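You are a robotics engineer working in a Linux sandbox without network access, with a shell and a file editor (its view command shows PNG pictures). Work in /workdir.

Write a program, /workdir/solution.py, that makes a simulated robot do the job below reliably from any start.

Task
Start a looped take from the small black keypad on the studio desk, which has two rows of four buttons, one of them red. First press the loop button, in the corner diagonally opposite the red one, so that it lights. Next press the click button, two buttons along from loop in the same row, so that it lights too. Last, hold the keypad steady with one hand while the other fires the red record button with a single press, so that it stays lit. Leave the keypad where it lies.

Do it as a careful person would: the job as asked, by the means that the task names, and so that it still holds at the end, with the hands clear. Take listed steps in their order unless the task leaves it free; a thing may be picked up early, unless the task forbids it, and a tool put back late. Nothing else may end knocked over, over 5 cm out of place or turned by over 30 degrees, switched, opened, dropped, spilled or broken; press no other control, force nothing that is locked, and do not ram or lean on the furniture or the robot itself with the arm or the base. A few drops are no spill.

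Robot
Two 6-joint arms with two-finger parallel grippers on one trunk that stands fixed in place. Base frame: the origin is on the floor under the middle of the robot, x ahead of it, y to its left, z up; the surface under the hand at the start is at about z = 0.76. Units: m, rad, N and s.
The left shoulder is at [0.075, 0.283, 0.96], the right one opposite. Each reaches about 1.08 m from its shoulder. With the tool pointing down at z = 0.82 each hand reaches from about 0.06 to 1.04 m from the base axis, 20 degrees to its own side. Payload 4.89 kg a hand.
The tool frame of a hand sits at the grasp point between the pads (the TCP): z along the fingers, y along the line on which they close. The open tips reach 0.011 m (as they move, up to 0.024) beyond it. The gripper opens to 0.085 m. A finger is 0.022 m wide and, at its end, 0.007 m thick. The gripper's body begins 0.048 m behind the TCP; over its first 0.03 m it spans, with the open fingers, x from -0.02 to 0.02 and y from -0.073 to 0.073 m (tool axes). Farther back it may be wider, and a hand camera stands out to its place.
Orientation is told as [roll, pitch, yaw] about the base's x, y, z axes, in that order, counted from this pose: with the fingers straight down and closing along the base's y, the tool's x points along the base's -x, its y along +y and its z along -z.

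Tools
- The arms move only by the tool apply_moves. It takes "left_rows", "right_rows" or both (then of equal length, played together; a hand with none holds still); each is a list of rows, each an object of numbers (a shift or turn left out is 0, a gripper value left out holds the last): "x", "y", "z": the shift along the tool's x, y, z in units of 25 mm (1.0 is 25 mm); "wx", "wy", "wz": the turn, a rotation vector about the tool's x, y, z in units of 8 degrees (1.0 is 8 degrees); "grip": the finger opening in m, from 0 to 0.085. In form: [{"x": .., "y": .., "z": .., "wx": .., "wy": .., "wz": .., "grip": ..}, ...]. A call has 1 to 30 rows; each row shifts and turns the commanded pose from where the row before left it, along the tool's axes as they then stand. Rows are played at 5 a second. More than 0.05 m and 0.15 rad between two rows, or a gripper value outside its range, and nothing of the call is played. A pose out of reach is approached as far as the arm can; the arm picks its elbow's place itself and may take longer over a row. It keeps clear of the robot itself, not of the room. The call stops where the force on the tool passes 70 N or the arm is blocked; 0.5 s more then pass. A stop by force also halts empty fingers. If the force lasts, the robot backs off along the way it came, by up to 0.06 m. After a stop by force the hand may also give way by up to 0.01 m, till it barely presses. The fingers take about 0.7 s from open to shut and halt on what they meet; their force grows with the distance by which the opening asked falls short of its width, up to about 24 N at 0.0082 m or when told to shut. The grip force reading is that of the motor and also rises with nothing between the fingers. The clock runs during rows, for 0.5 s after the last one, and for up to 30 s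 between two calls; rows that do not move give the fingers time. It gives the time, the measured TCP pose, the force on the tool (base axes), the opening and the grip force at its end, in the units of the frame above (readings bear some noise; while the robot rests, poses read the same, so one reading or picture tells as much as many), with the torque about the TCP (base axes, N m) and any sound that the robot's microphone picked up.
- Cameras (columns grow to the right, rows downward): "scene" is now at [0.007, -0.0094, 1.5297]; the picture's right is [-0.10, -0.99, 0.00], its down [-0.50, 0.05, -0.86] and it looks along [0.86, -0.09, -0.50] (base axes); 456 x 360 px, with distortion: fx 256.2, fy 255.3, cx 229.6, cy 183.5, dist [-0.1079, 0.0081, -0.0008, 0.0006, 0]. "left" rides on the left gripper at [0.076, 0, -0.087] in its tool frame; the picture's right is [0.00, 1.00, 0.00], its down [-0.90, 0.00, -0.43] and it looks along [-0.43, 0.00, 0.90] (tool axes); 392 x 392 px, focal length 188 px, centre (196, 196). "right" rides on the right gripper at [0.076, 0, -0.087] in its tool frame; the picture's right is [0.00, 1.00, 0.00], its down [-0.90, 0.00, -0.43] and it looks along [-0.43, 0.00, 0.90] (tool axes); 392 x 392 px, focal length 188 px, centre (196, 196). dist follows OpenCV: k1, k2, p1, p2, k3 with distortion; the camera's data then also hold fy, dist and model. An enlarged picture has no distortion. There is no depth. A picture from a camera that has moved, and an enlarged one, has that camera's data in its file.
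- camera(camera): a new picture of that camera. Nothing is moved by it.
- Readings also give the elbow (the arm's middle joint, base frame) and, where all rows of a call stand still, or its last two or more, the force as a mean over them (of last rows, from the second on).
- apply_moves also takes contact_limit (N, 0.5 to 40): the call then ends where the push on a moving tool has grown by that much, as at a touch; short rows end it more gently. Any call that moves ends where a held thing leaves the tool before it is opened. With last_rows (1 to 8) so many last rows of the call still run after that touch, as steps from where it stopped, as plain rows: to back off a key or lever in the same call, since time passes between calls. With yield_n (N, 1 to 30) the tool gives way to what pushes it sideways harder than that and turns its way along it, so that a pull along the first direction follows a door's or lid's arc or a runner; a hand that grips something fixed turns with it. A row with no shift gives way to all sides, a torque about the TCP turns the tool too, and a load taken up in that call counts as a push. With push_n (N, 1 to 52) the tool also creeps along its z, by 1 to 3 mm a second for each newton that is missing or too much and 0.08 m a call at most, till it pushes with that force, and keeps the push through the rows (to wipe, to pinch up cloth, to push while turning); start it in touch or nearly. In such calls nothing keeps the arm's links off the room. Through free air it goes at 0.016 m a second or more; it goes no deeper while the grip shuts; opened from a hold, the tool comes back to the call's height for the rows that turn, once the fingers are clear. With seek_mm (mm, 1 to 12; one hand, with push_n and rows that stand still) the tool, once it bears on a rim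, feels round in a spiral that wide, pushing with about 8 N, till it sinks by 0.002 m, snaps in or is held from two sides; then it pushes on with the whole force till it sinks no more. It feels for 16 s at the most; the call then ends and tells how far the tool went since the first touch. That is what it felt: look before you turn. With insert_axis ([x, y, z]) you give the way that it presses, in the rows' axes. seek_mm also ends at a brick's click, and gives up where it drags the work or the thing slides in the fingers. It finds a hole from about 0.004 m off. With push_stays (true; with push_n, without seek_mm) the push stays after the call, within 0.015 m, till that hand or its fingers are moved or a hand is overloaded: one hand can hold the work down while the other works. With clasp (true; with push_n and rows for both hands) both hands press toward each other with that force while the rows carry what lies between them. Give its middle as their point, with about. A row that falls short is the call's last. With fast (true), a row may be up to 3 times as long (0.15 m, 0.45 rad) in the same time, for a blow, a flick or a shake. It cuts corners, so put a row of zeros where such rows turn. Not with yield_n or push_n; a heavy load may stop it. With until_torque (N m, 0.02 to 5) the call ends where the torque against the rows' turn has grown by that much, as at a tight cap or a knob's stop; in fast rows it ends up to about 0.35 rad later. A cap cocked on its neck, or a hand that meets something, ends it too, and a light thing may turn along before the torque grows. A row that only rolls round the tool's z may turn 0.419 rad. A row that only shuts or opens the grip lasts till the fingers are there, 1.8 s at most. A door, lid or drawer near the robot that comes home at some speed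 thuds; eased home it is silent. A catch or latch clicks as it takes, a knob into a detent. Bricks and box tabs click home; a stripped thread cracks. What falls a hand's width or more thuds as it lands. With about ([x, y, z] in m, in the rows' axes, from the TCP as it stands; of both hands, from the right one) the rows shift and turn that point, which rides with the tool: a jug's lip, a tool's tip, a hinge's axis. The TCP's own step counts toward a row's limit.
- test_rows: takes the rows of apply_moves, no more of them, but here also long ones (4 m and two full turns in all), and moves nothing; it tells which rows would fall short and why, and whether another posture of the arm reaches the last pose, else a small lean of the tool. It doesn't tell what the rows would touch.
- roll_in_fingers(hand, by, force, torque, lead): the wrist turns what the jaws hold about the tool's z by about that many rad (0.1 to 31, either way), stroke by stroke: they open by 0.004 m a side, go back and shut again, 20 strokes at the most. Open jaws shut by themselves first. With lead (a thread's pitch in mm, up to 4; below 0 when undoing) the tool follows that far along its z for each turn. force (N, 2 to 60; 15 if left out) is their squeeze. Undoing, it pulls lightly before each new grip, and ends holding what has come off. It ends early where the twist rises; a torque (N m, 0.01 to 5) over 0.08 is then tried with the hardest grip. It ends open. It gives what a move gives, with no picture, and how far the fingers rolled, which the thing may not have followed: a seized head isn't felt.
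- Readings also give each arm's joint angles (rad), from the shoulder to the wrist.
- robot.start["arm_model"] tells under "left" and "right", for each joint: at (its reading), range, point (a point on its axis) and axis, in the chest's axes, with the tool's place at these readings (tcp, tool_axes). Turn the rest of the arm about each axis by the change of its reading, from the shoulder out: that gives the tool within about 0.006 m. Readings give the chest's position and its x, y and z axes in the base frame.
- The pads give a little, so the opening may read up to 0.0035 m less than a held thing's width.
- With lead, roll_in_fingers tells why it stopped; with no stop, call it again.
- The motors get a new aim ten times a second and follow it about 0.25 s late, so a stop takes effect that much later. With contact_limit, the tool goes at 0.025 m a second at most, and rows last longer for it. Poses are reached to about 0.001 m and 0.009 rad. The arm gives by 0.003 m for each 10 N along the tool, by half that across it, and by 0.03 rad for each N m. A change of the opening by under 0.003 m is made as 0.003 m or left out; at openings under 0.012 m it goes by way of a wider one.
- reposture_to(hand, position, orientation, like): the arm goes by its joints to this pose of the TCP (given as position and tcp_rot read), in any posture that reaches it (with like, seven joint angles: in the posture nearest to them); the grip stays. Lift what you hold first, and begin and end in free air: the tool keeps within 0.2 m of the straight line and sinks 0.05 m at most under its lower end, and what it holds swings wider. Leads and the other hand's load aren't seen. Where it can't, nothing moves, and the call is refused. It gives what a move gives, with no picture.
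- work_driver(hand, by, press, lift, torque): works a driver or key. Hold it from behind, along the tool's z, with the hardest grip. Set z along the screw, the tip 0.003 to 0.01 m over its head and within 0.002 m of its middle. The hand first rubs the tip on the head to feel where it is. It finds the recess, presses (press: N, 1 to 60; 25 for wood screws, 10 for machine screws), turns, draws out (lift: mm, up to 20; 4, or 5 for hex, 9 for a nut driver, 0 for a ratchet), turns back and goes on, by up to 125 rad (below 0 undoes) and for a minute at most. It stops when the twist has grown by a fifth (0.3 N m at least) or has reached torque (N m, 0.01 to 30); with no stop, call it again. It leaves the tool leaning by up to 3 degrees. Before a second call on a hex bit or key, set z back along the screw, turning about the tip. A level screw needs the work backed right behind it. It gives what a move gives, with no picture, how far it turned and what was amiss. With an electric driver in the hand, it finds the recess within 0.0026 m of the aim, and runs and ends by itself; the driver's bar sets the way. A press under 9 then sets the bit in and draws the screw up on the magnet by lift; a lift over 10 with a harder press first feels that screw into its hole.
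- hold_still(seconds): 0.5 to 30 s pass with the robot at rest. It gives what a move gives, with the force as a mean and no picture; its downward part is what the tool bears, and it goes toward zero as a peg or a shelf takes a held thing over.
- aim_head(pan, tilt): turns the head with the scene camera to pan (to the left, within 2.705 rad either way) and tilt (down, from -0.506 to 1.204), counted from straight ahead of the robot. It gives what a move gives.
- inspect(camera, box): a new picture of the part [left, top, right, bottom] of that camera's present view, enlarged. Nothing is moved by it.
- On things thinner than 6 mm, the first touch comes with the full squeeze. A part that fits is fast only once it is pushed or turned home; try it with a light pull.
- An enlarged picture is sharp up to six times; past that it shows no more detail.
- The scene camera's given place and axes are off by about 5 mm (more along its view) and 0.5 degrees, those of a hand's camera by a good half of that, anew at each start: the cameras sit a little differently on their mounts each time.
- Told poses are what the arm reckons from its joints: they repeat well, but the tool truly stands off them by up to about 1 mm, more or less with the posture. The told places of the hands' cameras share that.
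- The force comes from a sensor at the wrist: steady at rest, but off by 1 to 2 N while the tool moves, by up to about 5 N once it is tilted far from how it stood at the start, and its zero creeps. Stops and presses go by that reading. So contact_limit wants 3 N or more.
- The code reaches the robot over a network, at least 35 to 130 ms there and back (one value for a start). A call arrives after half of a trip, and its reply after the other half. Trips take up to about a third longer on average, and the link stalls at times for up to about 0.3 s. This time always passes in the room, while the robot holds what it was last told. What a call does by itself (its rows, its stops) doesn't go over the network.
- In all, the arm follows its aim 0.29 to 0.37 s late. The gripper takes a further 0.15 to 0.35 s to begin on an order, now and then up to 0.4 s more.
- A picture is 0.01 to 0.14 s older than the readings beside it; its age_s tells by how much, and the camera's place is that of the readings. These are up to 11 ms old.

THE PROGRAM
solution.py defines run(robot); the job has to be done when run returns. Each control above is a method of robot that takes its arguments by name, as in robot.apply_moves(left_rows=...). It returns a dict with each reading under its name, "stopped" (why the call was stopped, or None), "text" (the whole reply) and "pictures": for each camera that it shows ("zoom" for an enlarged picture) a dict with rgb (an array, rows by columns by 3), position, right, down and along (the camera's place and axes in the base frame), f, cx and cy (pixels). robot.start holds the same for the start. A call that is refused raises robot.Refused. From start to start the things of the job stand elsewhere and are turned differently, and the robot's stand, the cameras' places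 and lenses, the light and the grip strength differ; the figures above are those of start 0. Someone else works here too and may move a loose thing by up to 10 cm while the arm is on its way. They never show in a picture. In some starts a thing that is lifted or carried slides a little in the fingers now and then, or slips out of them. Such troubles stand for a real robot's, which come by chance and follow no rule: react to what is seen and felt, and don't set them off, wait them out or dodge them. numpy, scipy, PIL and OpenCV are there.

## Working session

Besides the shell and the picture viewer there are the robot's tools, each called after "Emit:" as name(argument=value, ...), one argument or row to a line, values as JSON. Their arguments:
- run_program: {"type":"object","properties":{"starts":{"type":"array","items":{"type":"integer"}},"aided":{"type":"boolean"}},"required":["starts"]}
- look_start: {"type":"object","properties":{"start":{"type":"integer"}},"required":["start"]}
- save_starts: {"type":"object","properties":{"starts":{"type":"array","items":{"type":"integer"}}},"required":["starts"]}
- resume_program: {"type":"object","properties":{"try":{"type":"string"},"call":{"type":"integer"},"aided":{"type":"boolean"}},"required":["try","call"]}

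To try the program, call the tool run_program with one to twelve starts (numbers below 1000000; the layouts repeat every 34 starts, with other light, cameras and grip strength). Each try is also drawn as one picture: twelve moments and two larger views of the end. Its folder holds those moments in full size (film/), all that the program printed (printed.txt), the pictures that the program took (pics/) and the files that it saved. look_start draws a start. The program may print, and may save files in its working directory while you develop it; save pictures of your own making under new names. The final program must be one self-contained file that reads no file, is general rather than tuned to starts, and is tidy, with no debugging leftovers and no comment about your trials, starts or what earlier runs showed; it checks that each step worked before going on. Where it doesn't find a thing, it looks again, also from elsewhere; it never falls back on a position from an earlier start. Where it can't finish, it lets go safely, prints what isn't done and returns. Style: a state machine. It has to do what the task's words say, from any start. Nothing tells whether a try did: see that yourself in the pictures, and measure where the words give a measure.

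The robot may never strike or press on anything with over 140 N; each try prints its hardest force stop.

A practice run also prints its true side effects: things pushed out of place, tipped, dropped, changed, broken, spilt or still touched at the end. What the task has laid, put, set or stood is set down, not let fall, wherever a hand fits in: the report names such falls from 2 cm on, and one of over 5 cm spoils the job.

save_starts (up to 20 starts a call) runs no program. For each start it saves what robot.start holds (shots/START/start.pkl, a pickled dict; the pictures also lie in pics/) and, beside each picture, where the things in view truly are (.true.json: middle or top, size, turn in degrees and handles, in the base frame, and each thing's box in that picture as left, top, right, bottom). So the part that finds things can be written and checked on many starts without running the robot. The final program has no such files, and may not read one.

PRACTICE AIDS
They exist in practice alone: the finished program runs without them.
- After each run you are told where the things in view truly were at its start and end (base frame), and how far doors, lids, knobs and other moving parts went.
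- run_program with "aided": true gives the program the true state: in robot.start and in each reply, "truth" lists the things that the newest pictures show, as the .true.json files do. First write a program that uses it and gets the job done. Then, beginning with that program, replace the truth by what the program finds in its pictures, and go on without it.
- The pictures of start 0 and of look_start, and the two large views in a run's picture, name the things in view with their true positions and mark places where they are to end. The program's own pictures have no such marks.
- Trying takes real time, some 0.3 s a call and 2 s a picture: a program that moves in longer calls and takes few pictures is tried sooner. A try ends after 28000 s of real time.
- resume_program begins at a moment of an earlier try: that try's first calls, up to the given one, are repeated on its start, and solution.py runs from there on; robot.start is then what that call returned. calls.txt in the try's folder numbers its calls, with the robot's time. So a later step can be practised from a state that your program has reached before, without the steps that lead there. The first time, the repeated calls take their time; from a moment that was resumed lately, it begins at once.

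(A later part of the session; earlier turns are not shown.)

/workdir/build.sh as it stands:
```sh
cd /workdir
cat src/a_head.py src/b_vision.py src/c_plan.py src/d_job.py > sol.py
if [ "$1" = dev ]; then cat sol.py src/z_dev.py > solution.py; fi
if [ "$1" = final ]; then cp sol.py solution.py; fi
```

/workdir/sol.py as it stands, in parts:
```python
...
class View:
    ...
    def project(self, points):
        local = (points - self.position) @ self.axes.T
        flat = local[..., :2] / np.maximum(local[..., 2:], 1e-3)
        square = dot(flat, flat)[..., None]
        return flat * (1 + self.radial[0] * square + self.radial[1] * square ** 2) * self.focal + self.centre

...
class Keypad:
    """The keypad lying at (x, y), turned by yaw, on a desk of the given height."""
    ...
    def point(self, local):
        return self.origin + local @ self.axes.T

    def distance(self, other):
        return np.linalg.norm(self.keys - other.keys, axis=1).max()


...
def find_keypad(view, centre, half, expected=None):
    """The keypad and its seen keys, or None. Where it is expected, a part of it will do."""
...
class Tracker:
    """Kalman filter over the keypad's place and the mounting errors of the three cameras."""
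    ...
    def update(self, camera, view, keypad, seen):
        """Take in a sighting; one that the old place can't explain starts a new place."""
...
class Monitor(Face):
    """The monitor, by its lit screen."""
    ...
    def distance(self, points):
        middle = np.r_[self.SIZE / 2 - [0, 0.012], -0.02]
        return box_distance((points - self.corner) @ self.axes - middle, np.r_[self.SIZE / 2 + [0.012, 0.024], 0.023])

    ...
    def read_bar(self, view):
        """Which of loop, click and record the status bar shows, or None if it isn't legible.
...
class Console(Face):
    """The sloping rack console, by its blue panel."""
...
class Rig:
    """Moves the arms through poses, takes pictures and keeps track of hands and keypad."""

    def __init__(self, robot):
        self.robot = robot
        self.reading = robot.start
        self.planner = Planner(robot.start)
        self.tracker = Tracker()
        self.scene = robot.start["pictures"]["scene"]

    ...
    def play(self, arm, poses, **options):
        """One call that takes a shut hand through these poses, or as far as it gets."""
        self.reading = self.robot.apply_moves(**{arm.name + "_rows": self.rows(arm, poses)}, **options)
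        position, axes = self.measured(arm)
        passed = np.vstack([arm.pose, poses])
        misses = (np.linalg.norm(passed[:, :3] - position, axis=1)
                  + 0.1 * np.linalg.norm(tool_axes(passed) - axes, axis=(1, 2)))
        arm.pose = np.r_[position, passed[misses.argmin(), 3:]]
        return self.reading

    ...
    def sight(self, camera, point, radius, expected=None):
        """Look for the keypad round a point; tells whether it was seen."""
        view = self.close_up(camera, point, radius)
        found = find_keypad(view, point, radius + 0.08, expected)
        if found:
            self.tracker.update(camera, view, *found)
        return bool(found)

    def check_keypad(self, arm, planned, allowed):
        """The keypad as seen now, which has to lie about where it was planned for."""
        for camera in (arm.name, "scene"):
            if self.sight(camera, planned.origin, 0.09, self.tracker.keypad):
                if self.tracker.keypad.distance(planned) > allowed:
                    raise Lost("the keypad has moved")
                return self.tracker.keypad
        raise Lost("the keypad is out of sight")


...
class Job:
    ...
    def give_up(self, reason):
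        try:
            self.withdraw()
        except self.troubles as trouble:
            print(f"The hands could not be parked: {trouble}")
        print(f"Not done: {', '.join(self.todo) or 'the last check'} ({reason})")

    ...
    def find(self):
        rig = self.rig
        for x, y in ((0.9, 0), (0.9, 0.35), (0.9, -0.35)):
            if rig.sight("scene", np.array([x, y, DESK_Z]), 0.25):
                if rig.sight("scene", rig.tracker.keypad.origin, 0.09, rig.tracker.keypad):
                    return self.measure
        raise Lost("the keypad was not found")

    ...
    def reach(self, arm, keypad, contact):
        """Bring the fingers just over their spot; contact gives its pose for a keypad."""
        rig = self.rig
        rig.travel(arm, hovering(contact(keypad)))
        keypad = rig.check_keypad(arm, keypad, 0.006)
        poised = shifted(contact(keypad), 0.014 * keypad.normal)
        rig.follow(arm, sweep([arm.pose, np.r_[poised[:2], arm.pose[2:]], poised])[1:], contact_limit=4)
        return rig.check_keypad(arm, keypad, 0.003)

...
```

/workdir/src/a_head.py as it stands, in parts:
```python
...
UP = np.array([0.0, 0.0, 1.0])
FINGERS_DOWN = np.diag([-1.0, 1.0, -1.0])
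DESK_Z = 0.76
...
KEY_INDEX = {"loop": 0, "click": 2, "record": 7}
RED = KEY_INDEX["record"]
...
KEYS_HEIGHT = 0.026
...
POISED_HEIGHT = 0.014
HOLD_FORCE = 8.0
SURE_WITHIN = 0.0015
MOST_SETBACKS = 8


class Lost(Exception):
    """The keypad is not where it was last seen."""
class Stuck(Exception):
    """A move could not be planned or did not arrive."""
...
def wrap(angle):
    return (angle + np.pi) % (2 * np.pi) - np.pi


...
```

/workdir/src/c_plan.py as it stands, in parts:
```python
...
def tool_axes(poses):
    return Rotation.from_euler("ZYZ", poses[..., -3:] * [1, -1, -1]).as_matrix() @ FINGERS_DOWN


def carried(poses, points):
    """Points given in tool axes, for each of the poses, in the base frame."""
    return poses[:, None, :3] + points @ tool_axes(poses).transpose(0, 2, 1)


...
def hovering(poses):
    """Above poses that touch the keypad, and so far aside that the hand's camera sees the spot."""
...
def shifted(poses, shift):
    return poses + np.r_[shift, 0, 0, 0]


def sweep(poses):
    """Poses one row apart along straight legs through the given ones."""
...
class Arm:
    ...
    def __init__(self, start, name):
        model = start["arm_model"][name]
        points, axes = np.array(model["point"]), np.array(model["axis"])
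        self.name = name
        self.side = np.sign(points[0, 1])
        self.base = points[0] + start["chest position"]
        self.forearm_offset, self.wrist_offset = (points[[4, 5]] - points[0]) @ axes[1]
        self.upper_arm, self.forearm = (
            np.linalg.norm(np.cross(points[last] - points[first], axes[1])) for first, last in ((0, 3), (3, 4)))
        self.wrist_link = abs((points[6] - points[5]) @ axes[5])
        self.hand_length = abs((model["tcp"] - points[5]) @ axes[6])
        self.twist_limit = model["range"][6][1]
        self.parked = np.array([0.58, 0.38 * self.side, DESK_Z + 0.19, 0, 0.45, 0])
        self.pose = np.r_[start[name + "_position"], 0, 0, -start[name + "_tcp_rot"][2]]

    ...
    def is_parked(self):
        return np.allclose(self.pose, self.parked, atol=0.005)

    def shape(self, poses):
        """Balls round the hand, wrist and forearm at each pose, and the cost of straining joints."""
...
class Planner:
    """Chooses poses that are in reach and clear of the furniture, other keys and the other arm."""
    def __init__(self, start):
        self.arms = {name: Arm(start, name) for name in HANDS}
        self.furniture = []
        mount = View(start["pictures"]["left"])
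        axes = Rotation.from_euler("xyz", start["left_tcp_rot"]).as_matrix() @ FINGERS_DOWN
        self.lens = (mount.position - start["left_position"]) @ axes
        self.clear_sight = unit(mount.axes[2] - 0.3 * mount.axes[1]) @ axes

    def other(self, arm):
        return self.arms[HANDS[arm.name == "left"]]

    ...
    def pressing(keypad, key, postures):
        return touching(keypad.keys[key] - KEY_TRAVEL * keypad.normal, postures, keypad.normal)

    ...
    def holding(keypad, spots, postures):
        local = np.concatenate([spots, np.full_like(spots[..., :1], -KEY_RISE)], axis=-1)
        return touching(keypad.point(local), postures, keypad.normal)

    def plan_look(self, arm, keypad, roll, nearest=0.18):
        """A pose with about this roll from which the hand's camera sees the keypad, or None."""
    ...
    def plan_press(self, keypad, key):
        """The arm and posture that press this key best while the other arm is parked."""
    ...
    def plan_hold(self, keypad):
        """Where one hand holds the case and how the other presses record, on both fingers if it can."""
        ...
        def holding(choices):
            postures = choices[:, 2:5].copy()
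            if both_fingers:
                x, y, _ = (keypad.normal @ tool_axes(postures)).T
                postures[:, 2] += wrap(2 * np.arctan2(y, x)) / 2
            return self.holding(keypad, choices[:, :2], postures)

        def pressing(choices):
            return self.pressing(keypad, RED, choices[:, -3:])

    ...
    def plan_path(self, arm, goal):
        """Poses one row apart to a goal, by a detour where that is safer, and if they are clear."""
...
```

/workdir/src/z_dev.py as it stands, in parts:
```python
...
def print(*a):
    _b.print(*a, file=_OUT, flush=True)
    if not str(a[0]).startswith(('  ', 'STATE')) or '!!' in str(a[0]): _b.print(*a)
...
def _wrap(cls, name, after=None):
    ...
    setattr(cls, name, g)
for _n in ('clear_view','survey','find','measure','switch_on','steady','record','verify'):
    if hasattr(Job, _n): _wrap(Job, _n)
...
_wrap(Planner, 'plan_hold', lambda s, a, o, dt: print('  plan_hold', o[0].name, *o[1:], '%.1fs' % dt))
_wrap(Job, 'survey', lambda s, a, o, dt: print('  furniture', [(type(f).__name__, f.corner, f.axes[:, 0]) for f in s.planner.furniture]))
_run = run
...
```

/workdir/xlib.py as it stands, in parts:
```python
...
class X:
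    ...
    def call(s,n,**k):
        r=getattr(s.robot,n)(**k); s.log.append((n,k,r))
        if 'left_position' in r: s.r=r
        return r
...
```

```bash
cd /workdir; cat > src/d_job.py <<'EOF'
# ---------------------------------------------------------------- the robot

class Rig:
    """Moves the arms through poses, takes pictures and keeps track of hands and keypad."""

    def __init__(self, robot):
        self.robot = robot
        self.reading = robot.start
        self.scene = robot.start["pictures"]["scene"]
        self.planner = Planner(robot.start)
        self.tracker = Tracker()

    def measured(self, arm):
        turn = Rotation.from_euler("xyz", self.reading[arm.name + "_tcp_rot"])
        return np.array(self.reading[arm.name + "_position"]), turn.as_matrix() @ FINGERS_DOWN

    def support(self, arm):
        """The upward force on a hand, with the sensor's offset in it."""
        return self.reading[arm.name + "_force"][2]

    def rows(self, arm, poses):
        position, axes = self.measured(arm)
        rows = []
        for pose, next_axes in zip(poses, tool_axes(poses)):
            shift = (pose[:3] - position) @ axes / 0.025
            turn = Rotation.from_matrix(axes.T @ next_axes).as_rotvec() / np.radians(8)
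            rows.append(dict(zip(("x", "y", "z", "wx", "wy", "wz"), np.r_[shift, turn].tolist()), grip=0.0))
            position, axes = pose[:3], next_axes
        return rows

    def play(self, arm, poses, **options):
        """One call that takes a shut hand through these poses, or as far as it gets."""
        self.reading = self.robot.apply_moves(**{arm.name + "_rows": self.rows(arm, poses)}, **options)
        position, axes = self.measured(arm)
        passed = np.vstack([arm.pose, poses])
        misses = (np.linalg.norm(passed[:, :3] - position, axis=1)
                  + 0.1 * np.linalg.norm(tool_axes(passed) - axes, axis=(1, 2)))
        arm.pose = np.r_[position, nearest_posture(axes, passed[misses.argmin(), 3:])]
        return self.reading

    def follow(self, arm, path, **options):
        """Go along a path and check that the hand arrives."""
        for part in np.array_split(path, -(-len(path) // 30)):
            stopped = self.play(arm, part, **options)["stopped"]
            position, axes = self.measured(arm)
            askew = Rotation.from_matrix(axes.T @ tool_axes(part[-1])).magnitude()
            if stopped or np.linalg.norm(position - part[-1, :3]) > 0.01 or askew > 0.07:
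                raise Stuck(f"the {arm.name} hand did not arrive: {stopped or 'it fell short'}")

    def travel(self, arm, goal):
        path, clear = self.planner.plan_path(arm, goal)
        if not clear:
            raise Stuck(f"there is no clear way for the {arm.name} hand")
        self.follow(arm, path)

    def back_off(self, arm):
        """Take fingers that are down among the keys up to where they hover."""
        hover = hovering(arm.pose)
        rise = hover[2] - arm.pose[2]
        if rise > 0.008:
            self.follow(arm, sweep([arm.pose, shifted(arm.pose, max(rise - 0.012, 0) * UP), hover])[1:])

    def park(self, arm):
        """Withdraw a hand, feeling its way where no way is clear."""
        if not arm.is_parked:
            self.back_off(arm)
            path, clear = self.planner.plan_path(arm, arm.parked)
            self.follow(arm, path, **({} if clear else {"contact_limit": 8}))

    def bear_down(self, arm, force):
        """Push straight down on what the hand touches, and keep it up till the hand is moved."""
        down = -UP @ self.measured(arm)[1]
        self.reading = self.robot.apply_moves(**{arm.name + "_rows": [{}] * 7}, push_n=max(force, 1),
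                                              push_stays=True, insert_axis=down.tolist())
        arm.pose[:3] = self.measured(arm)[0]

    def aim_head(self, pan, tilt):
        self.robot.aim_head(pan=pan, tilt=tilt)
        self.scene = self.picture("scene")

    def picture(self, camera):
        return self.robot.camera(camera=camera)["pictures"][camera]

    def close_up(self, camera, point, radius):
        """An enlarged view of what lies within radius of a point."""
        whole = self.tracker.view(camera, self.scene if camera == "scene" else self.picture(camera))
        size = np.array(whole.rgb.shape[1::-1])
        pixels = whole.focal[0] * radius / max((point - whole.position) @ whole.axes[2], 0.05)
        half = size / 2 * np.clip(2 * pixels / size[1], 1 / 6, 1)
        middle = np.clip(whole.project(point), half, size - half)
        box = np.round(np.r_[middle - half, middle + half]).astype(int).tolist()
        return self.tracker.view(camera, self.robot.inspect(camera=camera, box=box)["pictures"]["zoom"])

    def sight(self, camera, point, radius, expected=None):
        """Look for the keypad round a point; tells whether it was seen."""
        view = self.close_up(camera, point, radius)
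        found = find_keypad(view, point, radius + 0.08, expected)
        if found:
            self.tracker.update(camera, view, *found)
        return bool(found)

    def confirm(self, arm, planned, allowed, held=False):
        """The keypad as it is seen now, which has to be about where it was planned for."""
        cameras = [arm.name] if held else [arm.name, "scene", self.planner.other(arm).name]
        seen = any(self.sight(camera, planned.origin, 0.09, self.tracker.keypad) for camera in cameras)
        if not (seen or held):
            raise Lost("the keypad is out of sight")
        if self.tracker.keypad.distance(planned) > allowed:
            raise Lost("the keypad has moved")
        return self.tracker.keypad


# ---------------------------------------------------------------- the job

class Job:
    """A state machine. Each state does one step, checks it and gives the next state.

    clear_view -> survey -> take_stock -> find -> measure -> take_stock -> switch_on (loop)
    -> take_stock -> switch_on (click) -> take_stock -> steady -> record -> clear_view
    -> take_stock -> finish. After any trouble the machine goes on from clear_view.
    """

    def __init__(self, robot):
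        self.rig = Rig(robot)
        self.planner = self.rig.planner
        self.tracker = self.rig.tracker
        self.troubles = (Lost, Stuck, robot.Refused)
        self.monitor = None
        self.located = False
        self.hold = None
        self.unloaded = 0.0
        self.lit = set()
        self.fired = False

    def run(self):
        state, setbacks = self.clear_view, 0
        while state is not None:
            try:
                state = state()
            except self.troubles as trouble:
                setbacks += 1
                self.located = False
                state = self.clear_view if setbacks < MOST_SETBACKS else self.give_up(trouble)

    @property
    def todo(self):
        return [name for name in KEY_INDEX if name not in self.lit]

    # States

    def clear_view(self):
        self.withdraw()
        return self.take_stock if self.monitor else self.survey

    def survey(self):
        for pan, tilt in HEAD_POSES:
            self.rig.aim_head(pan, tilt)
            if self.place_furniture():
                return self.take_stock
        raise Lost("the monitor or the console was not found")

    def take_stock(self):
        """Choose the next step by the status bar, or by the clicks heard if it can't be read."""
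        shown = self.monitor.read_bar(self.rig.close_up("scene", self.monitor.bar, 0.13))
        if shown is not None:
            self.lit = shown
        if self.fired or "record" in self.lit:
            return self.finish
        if not self.located:
            return self.find
        return self.steady if self.todo == ["record"] else self.switch_on

    def find(self):
        """Search the desk part by part with the head camera, then with the hand cameras."""
        rig = self.rig
        spots = [np.array([x, y, DESK_Z + KEYS_HEIGHT]) for x in (0.92, 0.7) for y in (0.05, 0.35, -0.25)]
        for spot in spots:
            if rig.sight("scene", spot, 0.22):
                rig.sight("scene", self.tracker.keypad.origin, 0.09, self.tracker.keypad)
                return self.measure
        for spot in spots:
            for arm in self.planner.arms.values():
                pose = self.planner.plan_look(arm, Keypad(*spot[:2], 0), 2.6, nearest=0.3)
                if pose is not None:
                    rig.travel(arm, pose)
                    seen = rig.sight(arm.name, spot, 0.22)
                    rig.park(arm)
                    if seen:
                        return self.measure
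        raise Lost("the keypad was not found")

    def measure(self):
        """Look with a hand camera from opposite sides, which cancels its mounting error."""
        keypad = self.tracker.keypad
        arm, posture = self.planner.plan_press(keypad, KEY_INDEX[self.todo[0]])
        side = np.copysign(1, posture[2])
        opposite = sorted((0, 2.8 * side), key=lambda roll: -abs(roll - posture[2]))
        for roll in (*opposite, 1.4 * side, -1.4 * side):
            if self.tracker.doubt < SURE_WITHIN:
                break
            pose = self.planner.plan_look(arm, keypad, roll)
            if pose is not None:
                self.rig.travel(arm, pose)
                keypad = self.rig.confirm(arm, keypad, 0.04)
        if self.tracker.doubt > 2 * SURE_WITHIN:
            raise Lost("the keypad could not be measured closely enough")
        self.place_furniture()
        self.located = True
        return self.take_stock

    def switch_on(self):
        name, keypad = self.todo[0], self.tracker.keypad
        arm, posture = self.planner.plan_press(keypad, KEY_INDEX[name])
        self.rig.park(self.planner.other(arm))
        keypad = self.reach(arm, keypad, lambda seen: self.planner.pressing(seen, KEY_INDEX[name], posture))
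        self.press(arm, keypad, name, posture)
        return self.take_stock

    def steady(self):
        rig, keypad = self.rig, self.tracker.keypad
        self.withdraw()
        hold = self.hold = self.planner.plan_hold(keypad)
        arm = hold.holder
        keypad = self.reach(arm, keypad, lambda seen: self.planner.holding(seen, hold.spot, hold.posture))
        contact = self.planner.holding(keypad, hold.spot, hold.posture)
        self.unloaded = rig.support(arm)
        descent = np.array([shifted(contact, height * UP) for height in DESCENT])
        if not rig.play(arm, descent, contact_limit=4)["stopped"] or abs(arm.pose[2] - contact[2]) > 0.004:
            raise Lost("the holding hand did not come down on the case")
        rig.bear_down(arm, HOLD_FORCE + self.unloaded)
        self.check_hold()
        return self.record

    def record(self):
        arm, posture = self.planner.other(self.hold.holder), self.hold.press_posture
        keypad = self.reach(arm, self.tracker.keypad, lambda seen: self.planner.pressing(seen, RED, posture), held=True)
        self.check_hold()
        self.press(arm, keypad, "record", posture)
        return self.clear_view

    def finish(self):
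        print(f"Not lit: {', '.join(self.todo)}" if self.todo else "The looped take is running.")

    def give_up(self, reason):
        try:
            self.withdraw()
        except self.troubles as trouble:
            print(f"The hands are not parked: {trouble}")
        print(f"Not done: {', '.join(self.todo) or 'the last check'} ({reason})")

    # Steps that the states share

    def withdraw(self):
        """Park both hands, one that holds the keypad last."""
        holder = self.hold and self.hold.holder
        for arm in sorted(self.planner.arms.values(), key=lambda arm: arm is holder):
            self.rig.park(arm)
        self.hold = None

    def place_furniture(self):
        view = self.tracker.view("scene", self.rig.scene)
        monitor, console = Monitor.find(view), Console.find(view)
        if monitor and console:
            self.monitor, self.planner.furniture = monitor, [monitor, console]
        return bool(monitor and console)

    def reach(self, arm, keypad, contact, held=False):
        """Poise the fingers just over the pose that contact gives for the keypad, as last seen."""
        self.rig.travel(arm, hovering(contact(keypad)))
        keypad = self.rig.confirm(arm, keypad, 0.006, held)
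        poised = shifted(contact(keypad), POISED_HEIGHT * keypad.normal)
        self.rig.follow(arm, sweep([arm.pose, poised])[1:], contact_limit=5)
        return self.rig.confirm(arm, keypad, 0.003, held)

    def press(self, arm, keypad, name, posture):
        """Push a key down till it bottoms, and come off it in the same call."""
        bottom = self.planner.pressing(keypad, KEY_INDEX[name], posture)
        heights = np.r_[DESCENT, DESCENT[-1] + [0.006, 0.016]]
        stroke = np.array([shifted(bottom, height * keypad.normal) for height in heights])
        clicked = "click" in str(self.rig.play(arm, stroke, contact_limit=PRESS_FORCE, last_rows=2).get("heard"))
        if clicked:
            self.lit.add(name)
            self.fired = name == "record"
        self.rig.back_off(arm)
        if not clicked:
            raise Stuck(f"the {name} button did not click")

    def check_hold(self):
        if self.rig.support(self.hold.holder) - self.unloaded < HOLD_FORCE / 2:
            raise Lost("the holding hand does not bear on the keypad")


def run(robot):
    Job(robot).run()
EOF
python3 - <<'EOF'
p='/workdir/src/a_head.py'; s=open(p).read()
s=s.replace("HOLD_FORCE = 8.0\n","DESCENT = np.r_[0.01, 0.0075, np.linspace(0.005, -0.01, 16)]\nPRESS_FORCE = 6.0\nHOLD_FORCE = 8.0\n")
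s=s.replace("MOST_SETBACKS = 8\n","MOST_SETBACKS = 8\nHEAD_POSES = ((0.15, 0.6), (0.35, 0.5), (-0.05, 0.7))\n")
open(p,'w').write(s)
p='/workdir/src/c_plan.py'; s=open(p).read()
s=s.replace('''def carried(''','''def nearest_posture(axes, posture):
    """The heading, tilt and roll that give these tool axes and lie nearest to a posture."""
    along = axes[:, 2]
    options = []
    for sign in (1, -1):
        heading = posture[0] + wrap(np.arctan2(sign * along[1], sign * along[0]) - posture[0])
        tilt = sign * np.arctan2(np.hypot(*along[:2]), -along[2])
        x, y, _ = axes[:, 0] @ tool_axes(np.array([heading, tilt, 0]))
        options.append(np.array([heading, tilt, posture[2] + wrap(np.arctan2(y, x) - posture[2])]))
    return min(options, key=lambda option: np.abs(option - posture).sum())


def carried(''')
s=s.replace("np.allclose(self.pose, self.parked, atol=0.005)","np.allclose(self.pose, self.parked, atol=0.02) ")
open(p,'w').write(s)
p='/workdir/src/z_dev.py'; s=open(p).read()
s=s.replace("'record','verify')","'record','take_stock','finish')")
s=s.replace("_wrap(Job, 'survey', lambda","_wrap(Monitor, 'read_bar', lambda s, a, o, dt: print('  bar', o))\n_wrap(Job, 'place_furniture', lambda")
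open(p,'w').write(s)
EOF
sh build.sh dev; python3 - <<'EOF'
from sol import *
r=np.random.default_rng(1)
for _ in range(5):
    p=r.uniform([-1.5,0.1,-3.8],[1.5,1.1,3.8]); print(p,nearest_posture(tool_axes(p),p+0.1))
EOF
```

```text
[ 0.03546487  1.0504637  -2.70438694] [ 0.03546487  1.0504637  -2.70438694]
[ 1.34594834  0.41183145 -0.58271899] [ 1.34594834  0.41183145 -0.58271899]
[0.98310778 0.50919914 0.37691203] [0.98310778 0.50919914 0.37691203]
[-1.41732266  0.85351311  0.28988918] [-1.41732266  0.85351311  0.28988918]
[-0.51080485  0.8884287  -1.4957193 ] [-0.51080485  0.8884287  -1.4957193 ]
```

```bash
cd /workdir; python3 - <<'EOF'
p='/workdir/src/c_plan.py'; s=open(p).read()
s=s.replace("np.allclose(self.pose, self.parked, atol=0.02) ","np.all(abs(self.pose - self.parked) < np.repeat([0.015, 0.1], 3))")
open(p,'w').write(s)
p='/workdir/src/d_job.py'; s=open(p).read()
i=s.index("        if shown is not None:"); j=s.index("    def find(self):")
s=s[:i]+'''        missing = set()
        if shown is not None:
            missing, self.lit = self.lit - shown, shown
        if self.fired or not self.todo:
            return self.finish
        if missing:
            raise Stuck(f"{' and '.join(missing)} did not stay lit")
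        if not self.located:
            return self.find
        return self.steady if self.todo[0] == "record" else self.switch_on

'''+s[j:]
open(p,'w').write(s)
EOF
sh build.sh dev; python3 -c "import solution"; rm -f dev.txt
```

```text
(no output)
```

Emit:
run_program(
  starts=[103,105,106,108,111,112,127,138],
  aided=true,
)

```text
start 103: the program ran to its end; ended at 108 s after 55 calls; force stops 0; side effects: none; picture: runs/011_start103/film.png
truly, at the start (base frame, m): transport click button middle [0.965, 0.057, 0.781], slid to -0.0 (shut 0.0, open 0.003); transport keypad middle [0.977, 0.039, 0.774], turned 176.0 degrees; transport record button middle [0.937, 0.023, 0.787], slid to -0.0 (shut 0.0, open 0.003); keyboard arrow down key middle [0.763, 0.389, 0.77], slid to -0.0 (shut 0.0, open 0.002); keyboard arrow right key middle [0.763, 0.365, 0.77], slid to -0.0 (shut 0.0, open 0.002); keyboard arrow left key middle [0.764, 0.413, 0.77], slid to -0.0 (shut 0.0, open 0.002); keyboard arrow up key middle [0.787, 0.388, 0.77], slid to -0.0 (shut 0.0, open 0.002); keyboard number pad 0 key middle [0.786, 0.34, 0.77], slid to -0.0 (shut 0.0, open 0.002); undo key middle [0.764, 0.461, 0.77], slid to -0.0 (shut 0.0, open 0.002); keyboard number pad point key middle [0.785, 0.316, 0.77], slid to -0.0 (shut 0.0, open 0.002); save key middle [0.811, 0.412, 0.77], slid to -0.0 (shut 0.0, open 0.002); keyboard star key middle [0.788, 0.46, 0.77], slid to -0.0 (shut 0.0, open 0.002); keyboard number pad 1 key middle [0.809, 0.34, 0.77], slid to -0.0 (shut 0.0, open 0.002); keyboard number pad plus key middle [0.785, 0.292, 0.77], slid to -0.0 (shut 0.0, open 0.002); keyboard number pad 2 key middle [0.808, 0.316, 0.77], slid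 to -0.0 (shut 0.0, open 0.002); keyboard question mark key middle [0.788, 0.484, 0.77], slid to -0.0 (shut 0.0, open 0.002)
truly, at the end (base frame, m): transport loop button middle [1.017, 0.053, 0.781], slid to -0.0 (shut 0.0, open 0.003); transport click button middle [0.965, 0.057, 0.781], slid to -0.0 (shut 0.0, open 0.003); transport keypad middle [0.977, 0.039, 0.774], turned 176.0 degrees; transport record button middle [0.937, 0.023, 0.787], slid to -0.0 (shut 0.0, open 0.003); save key middle [0.811, 0.412, 0.77], slid to -0.0 (shut 0.0, open 0.002); computer keyboard middle [0.812, 0.495, 0.764], turned -91.0 degrees; computer mouse middle [0.755, 0.155, 0.773], turned -125.0 degrees; equaliser air knob middle [0.914, -0.337, 0.821], turned to 135.0 degrees (shut 0.0, open 270.0); equaliser bite knob middle [0.931, -0.282, 0.821], turned to 135.0 degrees (shut 0.0, open 270.0); compressor makeup knob middle [0.981, -0.385, 0.866], turned to 0.0 degrees (shut 0.0, open 270.0); equaliser body knob middle [0.948, -0.226, 0.821], turned to 135.0 degrees (shut 0.0, open 270.0)
truly, parts that move: transport click button slides from 0 (shut) to 3 (open) mm: -0 at the start, -0 to -0 on the way, -0 at the end; transport record button slides from 0 (shut) to 3 (open) mm: -0 at the start, -0 to -0 on the way, -0 at the end; keyboard arrow down key slides from 0 (shut) to 2 (open) mm: -0 at the start, -0 to -0 on the way, -0 at the end; keyboard arrow right key slides from 0 (shut) to 2 (open) mm: -0 at the start, -0 to -0 on the way, -0 at the end; keyboard arrow left key slides from 0 (shut) to 2 (open) mm: -0 at the start, -0 to -0 on the way, -0 at the end; keyboard arrow up key slides from 0 (shut) to 2 (open) mm: -0 at the start, -0 to -0 on the way, -0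 at the end; keyboard number pad 0 key slides from 0 (shut) to 2 (open) mm: -0 at the start, -0 to -0 on the way, -0 at the end; undo key slides from 0 (shut) to 2 (open) mm: -0 at the start, -0 to -0 on the way, -0 at the end
The looped take is running.

start 105: the program ran to its end; ended at 112 s after 55 calls; force stops 0; side effects: none; picture: runs/011_start105/film.png
truly, at the start (base frame, m): transport loop button middle [0.878, 0.181, 0.781], slid to -0.0 (shut 0.0, open 0.003); transport click button middle [0.881, 0.129, 0.781], slid to -0.0 (shut 0.0, open 0.003); transport keypad middle [0.897, 0.143, 0.774], turned -87.0 degrees; transport record button middle [0.917, 0.105, 0.787], slid to -0.0 (shut 0.0, open 0.003); keyboard arrow left key middle [0.764, 0.413, 0.77], slid to -0.0 (shut 0.0, open 0.002); undo key middle [0.764, 0.461, 0.77], slid to -0.0 (shut 0.0, open 0.002); keyboard arrow down key middle [0.763, 0.389, 0.77], slid to -0.0 (shut 0.0, open 0.002); keyboard arrow right key middle [0.763, 0.365, 0.77], slid to -0.0 (shut 0.0, open 0.002); keyboard star key middle [0.788, 0.46, 0.77], slid to -0.0 (shut 0.0, open 0.002); keyboard arrow up key middle [0.787, 0.388, 0.77], slid to -0.0 (shut 0.0, open 0.002); keyboard question mark key middle [0.788, 0.484, 0.77], slid to -0.0 (shut 0.0, open 0.002); keyboard point key middle [0.789, 0.508, 0.77], slid to -0.0 (shut 0.0, open 0.002); save key middle [0.811, 0.412, 0.77], slid to -0.0 (shut 0.0, open 0.002); keyboard hash key middle [0.811, 0.46, 0.77], slid to -0.0 (shut 0.0, open 0.002); keyboard number pad 0 key middle [0.786, 0.34, 0.77], slid to -0.0 (shut 0.0, open 0.002); keyboard semicolon key middle [0.812, 0.484, 0.77], slid to -0.0 (shut 0.0, open 0.002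)
truly, at the end (base frame, m): transport loop button middle [0.879, 0.181, 0.781], slid to -0.0 (shut 0.0, open 0.003); transport click button middle [0.881, 0.129, 0.781], slid to -0.0 (shut 0.0, open 0.003); transport keypad middle [0.898, 0.143, 0.774], turned -87.0 degrees; transport record button middle [0.918, 0.105, 0.787], slid to -0.0 (shut 0.0, open 0.003); keyboard number pad point key middle [0.785, 0.316, 0.77], slid to -0.0 (shut 0.0, open 0.002); keyboard number pad 3 key middle [0.808, 0.292, 0.77], slid to -0.0 (shut 0.0, open 0.002); computer keyboard middle [0.812, 0.495, 0.764], turned -91.0 degrees; computer mouse middle [0.755, 0.155, 0.773], turned -125.0 degrees; keyboard number pad 9 key middle [0.855, 0.291, 0.77], slid to -0.0 (shut 0.0, open 0.002); equaliser bite knob middle [0.931, -0.282, 0.821], turned to 135.0 degrees (shut 0.0, open 270.0); compressor makeup knob middle [0.981, -0.385, 0.866], turned to 0.0 degrees (shut 0.0, open 270.0); transport mark button middle [0.88, 0.155, 0.781], slid to -0.0 (shut 0.0, open 0.003); equaliser body knob middle [0.948, -0.227, 0.821], turned to 135.0 degrees (shut 0.0, open 270.0); transport rewind button middle [0.914, 0.183, 0.787], slid to -0.0 (shut 0.0, open 0.003); transport stop button middle [0.915, 0.157, 0.787], slid to -0.0 (shut 0.0, open 0.003); transport bounce button middle [0.883, 0.103, 0.781], slid to -0.0 (shut 0.0, open 0.003)
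truly, parts that move: transport loop button slides from 0 (shut) to 3 (open) mm: -0 at the start, -0 to -0 on the way, -0 at the end; transport click button slides from 0 (shut) to 3 (open) mm: -0 at the start, -0 to -0 on the way, -0 at the end; transport record button slides from 0 (shut) to 3 (open) mm: -0 at the start, -0 to -0 on the way, -0 at the end; keyboard arrow left key slides from 0 (shut) to 2 (open) mm: -0 at the start, -0 to -0 on the way, -0 at the end; undo key slides from 0 (shut) to 2 (open) mm: -0 at the start, -0 to -0 on the way, -0 at the end; keyboard arrow down key slides from 0 (shut) to 2 (open) mm: -0 at the start, -0 to -0 on the way, -0 at the end; keyboard arrow right key slides from 0 (shut) to 2 (open) mm: -0 at the start, -0 to -0 on the way, -0 at the end; keyboard star key slides from 0 (shut) to 2 (open) mm: -0 at the start, -0 to -0 on the way, -0 at the end
The looped take is running.

start 106: the program ran to its end; ended at 113 s after 55 calls; force stops 0; side effects: none; picture: runs/011_start106/film.png
truly, at the start (base frame, m): transport keypad middle [0.922, 0.039, 0.774], turned 18.0 degrees; keyboard arrow right key middle [0.763, 0.365, 0.77], slid to -0.0 (shut 0.0, open 0.002); keyboard number pad plus key middle [0.785, 0.292, 0.77], slid to -0.0 (shut 0.0, open 0.002); computer mouse middle [0.755, 0.155, 0.773], turned -125.0 degrees; keyboard number pad point key middle [0.785, 0.316, 0.77], slid to -0.0 (shut 0.0, open 0.002); keyboard arrow down key middle [0.763, 0.389, 0.77], slid to -0.0 (shut 0.0, open 0.002); keyboard number pad 0 key middle [0.786, 0.34, 0.77], slid to -0.0 (shut 0.0, open 0.002); keyboard arrow left key middle [0.764, 0.413, 0.77], slid to -0.0 (shut 0.0, open 0.002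); keyboard number pad 3 key middle [0.808, 0.292, 0.77], slid to -0.0 (shut 0.0, open 0.002); keyboard number pad 2 key middle [0.809, 0.316, 0.77], slid to -0.0 (shut 0.0, open 0.002); keyboard arrow up key middle [0.787, 0.388, 0.77], slid to -0.0 (shut 0.0, open 0.002); keyboard number pad 1 key middle [0.809, 0.34, 0.77], slid to -0.0 (shut 0.0, open 0.002); keyboard number pad 6 key middle [0.831, 0.291, 0.77], slid to -0.0 (shut 0.0, open 0.002); keyboard number pad 5 key middle [0.832, 0.315, 0.77], slid to -0.0 (shut 0.0, open 0.002); keyboard number pad 4 key middle [0.832, 0.339, 0.77], slid to -0.0 (shut 0.0, open 0.002); save key middle [0.811, 0.412, 0.77], slid to -0.0 (shut 0.0, open 0.002)
truly, at the end (base frame, m): transport loop button middle [0.891, 0.01, 0.781], slid to -0.0 (shut 0.0, open 0.003); transport click button middle [0.94, 0.027, 0.781], slid to -0.0 (shut 0.0, open 0.003); transport keypad middle [0.922, 0.039, 0.774], turned 18.0 degrees; transport record button middle [0.954, 0.068, 0.787], slid to -0.0 (shut 0.0, open 0.003); save key middle [0.811, 0.412, 0.77], slid to -0.0 (shut 0.0, open 0.002); computer keyboard middle [0.812, 0.495, 0.764], turned -91.0 degrees; computer mouse middle [0.755, 0.155, 0.773], turned -125.0 degrees; equaliser bite knob middle [0.931, -0.282, 0.821], turned to 135.0 degrees (shut 0.0, open 270.0); equaliser body knob middle [0.948, -0.227, 0.821], turned to 135.0 degrees (shut 0.0, open 270.0)
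truly, parts that move: keyboard arrow right key slides from 0 (shut) to 2 (open) mm: -0 at the start, -0 to -0 on the way, -0 at the end; keyboard number pad plus key slides from 0 (shut) to 2 (open) mm: -0 at the start, -0 to -0 on the way, -0 at the end; keyboard number pad point key slides from 0 (shut) to 2 (open) mm: -0 at the start, -0 to -0 on the way, -0 at the end; keyboard arrow down key slides from 0 (shut) to 2 (open) mm: -0 at the start, -0 to -0 on the way, -0 at the end; keyboard number pad 0 key slides from 0 (shut) to 2 (open) mm: -0 at the start, -0 to -0 on the way, -0 at the end; keyboard arrow left key slides from 0 (shut) to 2 (open) mm: -0 at the start, -0 to -0 on the way, -0 at the end; keyboard number pad 3 key slides from 0 (shut) to 2 (open) mm: -0 at the start, -0 to -0 on the way, -0 at the end; keyboard number pad 2 key slides from 0 (shut) to 2 (open) mm: -0 at the start, -0 to -0 on the way, -0 at the end
The looped take is running.

start 108: the program ran to its end; ended at 116 s after 57 calls; force stops 0; side effects: none; picture: runs/011_start108/film.png
truly, at the start (base frame, m): transport keypad middle [0.985, 0.085, 0.774], turned -165.0 degrees; keyboard arrow right key middle [0.813, 0.415, 0.77], slid to -0.0 (shut 0.0, open 0.002); keyboard arrow down key middle [0.813, 0.439, 0.77], slid to -0.0 (shut 0.0, open 0.002); computer mouse middle [0.805, 0.205, 0.773], turned -125.0 degrees; keyboard number pad plus key middle [0.835, 0.342, 0.77], slid to -0.0 (shut 0.0, open 0.002); keyboard number pad point key middle [0.835, 0.366, 0.77], slid to -0.0 (shut 0.0, open 0.002); keyboard arrow left key middle [0.814, 0.463, 0.77], slid to -0.0 (shut 0.0, open 0.002); keyboard number pad 0 key middle [0.836,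 0.39, 0.77], slid to -0.0 (shut 0.0, open 0.002); keyboard arrow up key middle [0.837, 0.438, 0.77], slid to -0.0 (shut 0.0, open 0.002); keyboard number pad 3 key middle [0.858, 0.342, 0.77], slid to -0.0 (shut 0.0, open 0.002); keyboard number pad 2 key middle [0.859, 0.366, 0.77], slid to -0.0 (shut 0.0, open 0.002); undo key middle [0.814, 0.511, 0.77], slid to -0.0 (shut 0.0, open 0.002); keyboard number pad 1 key middle [0.859, 0.39, 0.77], slid to -0.0 (shut 0.0, open 0.002); keyboard star key middle [0.838, 0.51, 0.77], slid to -0.0 (shut 0.0, open 0.002); keyboard number pad 6 key middle [0.881, 0.341, 0.77], slid to -0.0 (shut 0.0, open 0.002); save key middle [0.861, 0.462, 0.77], slid to -0.0 (shut 0.0, open 0.002)
truly, at the end (base frame, m): transport loop button middle [1.018, 0.111, 0.781], slid to -0.0 (shut 0.0, open 0.003); transport click button middle [0.968, 0.098, 0.781], slid to -0.0 (shut 0.0, open 0.003); transport keypad middle [0.985, 0.085, 0.774], turned -165.0 degrees; transport record button middle [0.952, 0.057, 0.787], slid to -0.0 (shut 0.0, open 0.003); computer mouse middle [0.805, 0.205, 0.773], turned -125.0 degrees; computer keyboard middle [0.862, 0.545, 0.764], turned -91.0 degrees; equaliser air knob middle [0.964, -0.288, 0.821], turned to 135.0 degrees (shut 0.0, open 270.0)
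truly, parts that move: keyboard arrow right key slides from 0 (shut) to 2 (open) mm: -0 at the start, -0 to -0 on the way, -0 at the end; keyboard arrow down key slides from 0 (shut) to 2 (open) mm: -0 at the start, -0 to -0 on the way, -0 at the end; keyboard number pad plus key slides from 0 (shut) to 2 (open) mm: -0 at the start, -0 to -0 on the way, -0 at the end; keyboard number pad point key slides from 0 (shut) to 2 (open) mm: -0 at the start, -0 to -0 on the way, -0 at the end; keyboard arrow left key slides from 0 (shut) to 2 (open) mm: -0 at the start, -0 to -0 on the way, -0 at the end; keyboard number pad 0 key slides from 0 (shut) to 2 (open) mm: -0 at the start, -0 to -0 on the way, -0 at the end; keyboard arrow up key slides from 0 (shut) to 2 (open) mm: -0 at the start, -0 to -0 on the way, -0 at the end; keyboard number pad 3 key slides from 0 (shut) to 2 (open) mm: -0 at the start, -0 to -0 on the way, -0 at the end
The looped take is running.

start 111: the program ran to its end; ended at 114 s after 57 calls; force stops 0; side effects: none; picture: runs/011_start111/film.png
truly, at the start (base frame, m): transport click button middle [0.939, 0.005, 0.781], slid to -0.0 (shut 0.0, open 0.003); transport keypad middle [0.959, 0.014, 0.774], turned -104.0 degrees; transport record button middle [0.968, -0.028, 0.787], slid to -0.0 (shut 0.0, open 0.003); keyboard arrow down key middle [0.813, 0.339, 0.77], slid to -0.0 (shut 0.0, open 0.002); keyboard arrow left key middle [0.814, 0.363, 0.77], slid to -0.0 (shut 0.0, open 0.002); keyboard arrow right key middle [0.813, 0.315, 0.77], slid to -0.0 (shut 0.0, open 0.002); undo key middle [0.814, 0.411, 0.77], slid to -0.0 (shut 0.0, open 0.002); keyboard arrow up key middle [0.837, 0.338, 0.77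], slid to -0.0 (shut 0.0, open 0.002); keyboard number pad 0 key middle [0.836, 0.29, 0.77], slid to -0.0 (shut 0.0, open 0.002); keyboard star key middle [0.838, 0.41, 0.77], slid to -0.0 (shut 0.0, open 0.002); keyboard number pad point key middle [0.835, 0.266, 0.77], slid to -0.0 (shut 0.0, open 0.002); keyboard question mark key middle [0.838, 0.434, 0.77], slid to -0.0 (shut 0.0, open 0.002); keyboard number pad plus key middle [0.835, 0.242, 0.77], slid to -0.0 (shut 0.0, open 0.002); save key middle [0.861, 0.362, 0.77], slid to -0.0 (shut 0.0, open 0.002); keyboard number pad 1 key middle [0.859, 0.29, 0.77], slid to -0.0 (shut 0.0, open 0.002); keyboard point key middle [0.839, 0.458, 0.77], slid to -0.0 (shut 0.0, open 0.002)
truly, at the end (base frame, m): transport loop button middle [0.952, 0.056, 0.781], slid to -0.0 (shut 0.0, open 0.003); transport click button middle [0.94, 0.005, 0.781], slid to -0.0 (shut 0.0, open 0.003); transport keypad middle [0.96, 0.014, 0.774], turned -104.0 degrees; transport record button middle [0.968, -0.028, 0.787], slid to -0.0 (shut 0.0, open 0.003); computer keyboard middle [0.862, 0.445, 0.764], turned -91.0 degrees; computer mouse middle [0.805, 0.105, 0.773], turned -125.0 degrees
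truly, parts that move: transport click button slides from 0 (shut) to 3 (open) mm: -0 at the start, -0 to -0 on the way, -0 at the end; transport record button slides from 0 (shut) to 3 (open) mm: -0 at the start, -0 to -0 on the way, -0 at the end; keyboard arrow down key slides from 0 (shut) to 2 (open) mm: -0 at the start, -0 to -0 on the way, -0 at the end; keyboard arrow left key slides from 0 (shut) to 2 (open) mm: -0 at the start, -0 to -0 on the way, -0 at the end; keyboard arrow right key slides from 0 (shut) to 2 (open) mm: -0 at the start, -0 to -0 on the way, -0 at the end; undo key slides from 0 (shut) to 2 (open) mm: -0 at the start, -0 to -0 on the way, -0 at the end; keyboard arrow up key slides from 0 (shut) to 2 (open) mm: -0 at the start, -0 to -0 on the way, -0 at the end; keyboard number pad 0 key slides from 0 (shut) to 2 (open) mm: -0 at the start, -0 to -0 on the way, -0 at the end
The looped take is running.

start 112: the program ran to its end; ended at 110 s after 55 calls; force stops 0; side effects: none; picture: runs/011_start112/film.png
truly, at the start (base frame, m): transport loop button middle [0.993, 0.147, 0.781], slid to -0.0 (shut 0.0, open 0.003); transport keypad middle [0.992, 0.105, 0.774], turned -115.0 degrees; keyboard arrow right key middle [0.813, 0.415, 0.77], slid to -0.0 (shut 0.0, open 0.002); keyboard arrow down key middle [0.813, 0.439, 0.77], slid to -0.0 (shut 0.0, open 0.002); keyboard number pad plus key middle [0.835, 0.342, 0.77], slid to -0.0 (shut 0.0, open 0.002); keyboard number pad point key middle [0.835, 0.366, 0.77], slid to -0.0 (shut 0.0, open 0.002); keyboard number pad 0 key middle [0.836, 0.39, 0.77], slid to -0.0 (shut 0.0, open 0.002); keyboard arrow left key middle [0.814, 0.463, 0.77],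 slid to -0.0 (shut 0.0, open 0.002); keyboard arrow up key middle [0.837, 0.438, 0.77], slid to -0.0 (shut 0.0, open 0.002); computer mouse middle [0.805, 0.205, 0.773], turned -125.0 degrees; keyboard number pad 3 key middle [0.858, 0.342, 0.77], slid to -0.0 (shut 0.0, open 0.002); keyboard number pad 2 key middle [0.859, 0.366, 0.77], slid to -0.0 (shut 0.0, open 0.002); keyboard number pad 1 key middle [0.859, 0.39, 0.77], slid to -0.0 (shut 0.0, open 0.002); undo key middle [0.814, 0.511, 0.77], slid to -0.0 (shut 0.0, open 0.002); keyboard number pad 6 key middle [0.881, 0.341, 0.77], slid to -0.0 (shut 0.0, open 0.002); keyboard number pad 5 key middle [0.882, 0.365, 0.77], slid to -0.0 (shut 0.0, open 0.002)
truly, at the end (base frame, m): transport loop button middle [0.993, 0.147, 0.781], slid to -0.0 (shut 0.0, open 0.003); transport click button middle [0.972, 0.1, 0.781], slid to -0.0 (shut 0.0, open 0.003); transport keypad middle [0.993, 0.105, 0.774], turned -115.0 degrees; transport record button middle [0.993, 0.062, 0.787], slid to -0.0 (shut 0.0, open 0.003); computer mouse middle [0.805, 0.205, 0.773], turned -125.0 degrees; computer keyboard middle [0.862, 0.545, 0.764], turned -91.0 degrees
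truly, parts that move: transport loop button slides from 0 (shut) to 3 (open) mm: -0 at the start, -0 to -0 on the way, -0 at the end; keyboard arrow right key slides from 0 (shut) to 2 (open) mm: -0 at the start, -0 to -0 on the way, -0 at the end; keyboard arrow down key slides from 0 (shut) to 2 (open) mm: -0 at the start, -0 to -0 on the way, -0 at the end; keyboard number pad plus key slides from 0 (shut) to 2 (open) mm: -0 at the start, -0 to -0 on the way, -0 at the end; keyboard number pad point key slides from 0 (shut) to 2 (open) mm: -0 at the start, -0 to -0 on the way, -0 at the end; keyboard number pad 0 key slides from 0 (shut) to 2 (open) mm: -0 at the start, -0 to -0 on the way, -0 at the end; keyboard arrow left key slides from 0 (shut) to 2 (open) mm: -0 at the start, -0 to -0 on the way, -0 at the end; keyboard arrow up key slides from 0 (shut) to 2 (open) mm: -0 at the start, -0 to -0 on the way, -0 at the end
The looped take is running.

start 127: the program ran to its end; ended at 118 s after 56 calls; force stops 0; side effects: none; picture: runs/011_start127/film.png
truly, at the start (base frame, m): transport keypad middle [0.986, 0.027, 0.774], turned -99.0 degrees; keyboard arrow right key middle [0.763, 0.365, 0.77], slid to -0.0 (shut 0.0, open 0.002); keyboard arrow down key middle [0.763, 0.389, 0.77], slid to -0.0 (shut 0.0, open 0.002); keyboard number pad plus key middle [0.785, 0.292, 0.77], slid to -0.0 (shut 0.0, open 0.002); keyboard number pad point key middle [0.785, 0.316, 0.77], slid to -0.0 (shut 0.0, open 0.002); keyboard number pad 0 key middle [0.786, 0.34, 0.77], slid to -0.0 (shut 0.0, open 0.002); keyboard arrow left key middle [0.764, 0.413, 0.77], slid to -0.0 (shut 0.0, open 0.002); keyboard arrow up key middle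 [0.787, 0.388, 0.77], slid to -0.0 (shut 0.0, open 0.002); computer mouse middle [0.755, 0.155, 0.773], turned -125.0 degrees; keyboard number pad 3 key middle [0.808, 0.292, 0.77], slid to -0.0 (shut 0.0, open 0.002); keyboard number pad 2 key middle [0.809, 0.316, 0.77], slid to -0.0 (shut 0.0, open 0.002); keyboard number pad 1 key middle [0.809, 0.34, 0.77], slid to -0.0 (shut 0.0, open 0.002); undo key middle [0.764, 0.461, 0.77], slid to -0.0 (shut 0.0, open 0.002); equaliser air knob middle [0.914, -0.338, 0.821], turned to 135.0 degrees (shut 0.0, open 270.0); equaliser bite knob middle [0.931, -0.282, 0.821], turned to 135.0 degrees (shut 0.0, open 270.0); save key middle [0.811, 0.412, 0.77], slid to -0.0 (shut 0.0, open 0.002)
truly, at the end (base frame, m): transport loop button middle [0.975, 0.068, 0.781], slid to -0.0 (shut 0.0, open 0.003); transport click button middle [0.968, 0.016, 0.781], slid to -0.0 (shut 0.0, open 0.003); transport keypad middle [0.987, 0.027, 0.774], turned -99.0 degrees; transport record button middle [0.999, -0.015, 0.787], slid to -0.0 (shut 0.0, open 0.003); computer keyboard middle [0.812, 0.495, 0.764], turned -91.0 degrees; computer mouse middle [0.755, 0.155, 0.773], turned -125.0 degrees; equaliser bite knob middle [0.931, -0.282, 0.821], turned to 135.0 degrees (shut 0.0, open 270.0); equaliser body knob middle [0.948, -0.227, 0.821], turned to 135.0 degrees (shut 0.0, open 270.0)
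truly, parts that move: keyboard arrow right key slides from 0 (shut) to 2 (open) mm: -0 at the start, -0 to -0 on the way, -0 at the end; keyboard arrow down key slides from 0 (shut) to 2 (open) mm: -0 at the start, -0 to -0 on the way, -0 at the end; keyboard number pad plus key slides from 0 (shut) to 2 (open) mm: -0 at the start, -0 to -0 on the way, -0 at the end; keyboard number pad point key slides from 0 (shut) to 2 (open) mm: -0 at the start, -0 to -0 on the way, -0 at the end; keyboard number pad 0 key slides from 0 (shut) to 2 (open) mm: -0 at the start, -0 to -0 on the way, -0 at the end; keyboard arrow left key slides from 0 (shut) to 2 (open) mm: -0 at the start, -0 to -0 on the way, -0 at the end; keyboard arrow up key slides from 0 (shut) to 2 (open) mm: -0 at the start, -0 to -0 on the way, -0 at the end; keyboard number pad 3 key slides from 0 (shut) to 2 (open) mm: -0 at the start, -0 to -0 on the way, -0 at the end
The looped take is running.

start 138: the program ran to its end; ended at 111 s after 55 calls; force stops 0; side effects: none; picture: runs/011_start138/film.png
truly, at the start (base frame, m): transport loop button middle [0.956, 0.023, 0.781], slid to -0.0 (shut 0.0, open 0.003); transport click button middle [0.947, -0.028, 0.781], slid to -0.0 (shut 0.0, open 0.003); transport keypad middle [0.966, -0.018, 0.774], turned -100.0 degrees; computer mouse middle [0.755, 0.105, 0.773], turned -125.0 degrees; keyboard number pad plus key middle [0.785, 0.242, 0.77], slid to -0.0 (shut 0.0, open 0.002); keyboard number pad point key middle [0.785, 0.266, 0.77], slid to -0.0 (shut 0.0, open 0.002); keyboard arrow right key middle [0.763, 0.315, 0.77], slid to -0.0 (shut 0.0, open 0.002); keyboard number pad 0 key middle [0.786, 0.29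, 0.77], slid to -0.0 (shut 0.0, open 0.002); keyboard number pad 3 key middle [0.808, 0.242, 0.77], slid to -0.0 (shut 0.0, open 0.002); keyboard number pad 2 key middle [0.809, 0.266, 0.77], slid to -0.0 (shut 0.0, open 0.002); keyboard number pad 1 key middle [0.809, 0.29, 0.77], slid to -0.0 (shut 0.0, open 0.002); keyboard number pad 6 key middle [0.831, 0.241, 0.77], slid to -0.0 (shut 0.0, open 0.002); keyboard number pad 5 key middle [0.832, 0.265, 0.77], slid to -0.0 (shut 0.0, open 0.002); keyboard number pad 4 key middle [0.832, 0.289, 0.77], slid to -0.0 (shut 0.0, open 0.002); keyboard number pad 9 key middle [0.854, 0.241, 0.77], slid to -0.0 (shut 0.0, open 0.002); keyboard number pad 8 key middle [0.855, 0.265, 0.77], slid to -0.0 (shut 0.0, open 0.002)
truly, at the end (base frame, m): transport loop button middle [0.956, 0.023, 0.781], slid to -0.0 (shut 0.0, open 0.003); transport click button middle [0.947, -0.028, 0.781], slid to -0.0 (shut 0.0, open 0.003); transport keypad middle [0.966, -0.018, 0.774], turned -100.0 degrees; transport record button middle [0.977, -0.06, 0.787], slid to -0.0 (shut 0.0, open 0.003); undo key middle [0.764, 0.411, 0.77], slid to -0.0 (shut 0.0, open 0.002); save key middle [0.811, 0.362, 0.77], slid to -0.0 (shut 0.0, open 0.002); computer keyboard middle [0.812, 0.445, 0.764], turned -91.0 degrees; computer mouse middle [0.755, 0.105, 0.773], turned -125.0 degrees; equaliser body knob middle [0.948, -0.277, 0.821], turned to 135.0 degrees (shut 0.0, open 270.0); equaliser bass knob middle [0.965, -0.221, 0.821], turned to 135.0 degrees (shut 0.0, open 270.0)
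truly, parts that move: transport loop button slides from 0 (shut) to 3 (open) mm: -0 at the start, -0 to -0 on the way, -0 at the end; transport click button slides from 0 (shut) to 3 (open) mm: -0 at the start, -0 to -0 on the way, -0 at the end; keyboard number pad plus key slides from 0 (shut) to 2 (open) mm: -0 at the start, -0 to -0 on the way, -0 at the end; keyboard number pad point key slides from 0 (shut) to 2 (open) mm: -0 at the start, -0 to -0 on the way, -0 at the end; keyboard arrow right key slides from 0 (shut) to 2 (open) mm: -0 at the start, -0 to -0 on the way, -0 at the end; keyboard number pad 0 key slides from 0 (shut) to 2 (open) mm: -0 at the start, -0 to -0 on the way, -0 at the end; keyboard number pad 3 key slides from 0 (shut) to 2 (open) mm: -0 at the start, -0 to -0 on the way, -0 at the end; keyboard number pad 2 key slides from 0 (shut) to 2 (open) mm: -0 at the start, -0 to -0 on the way, -0 at the end
The looped take is running.
```

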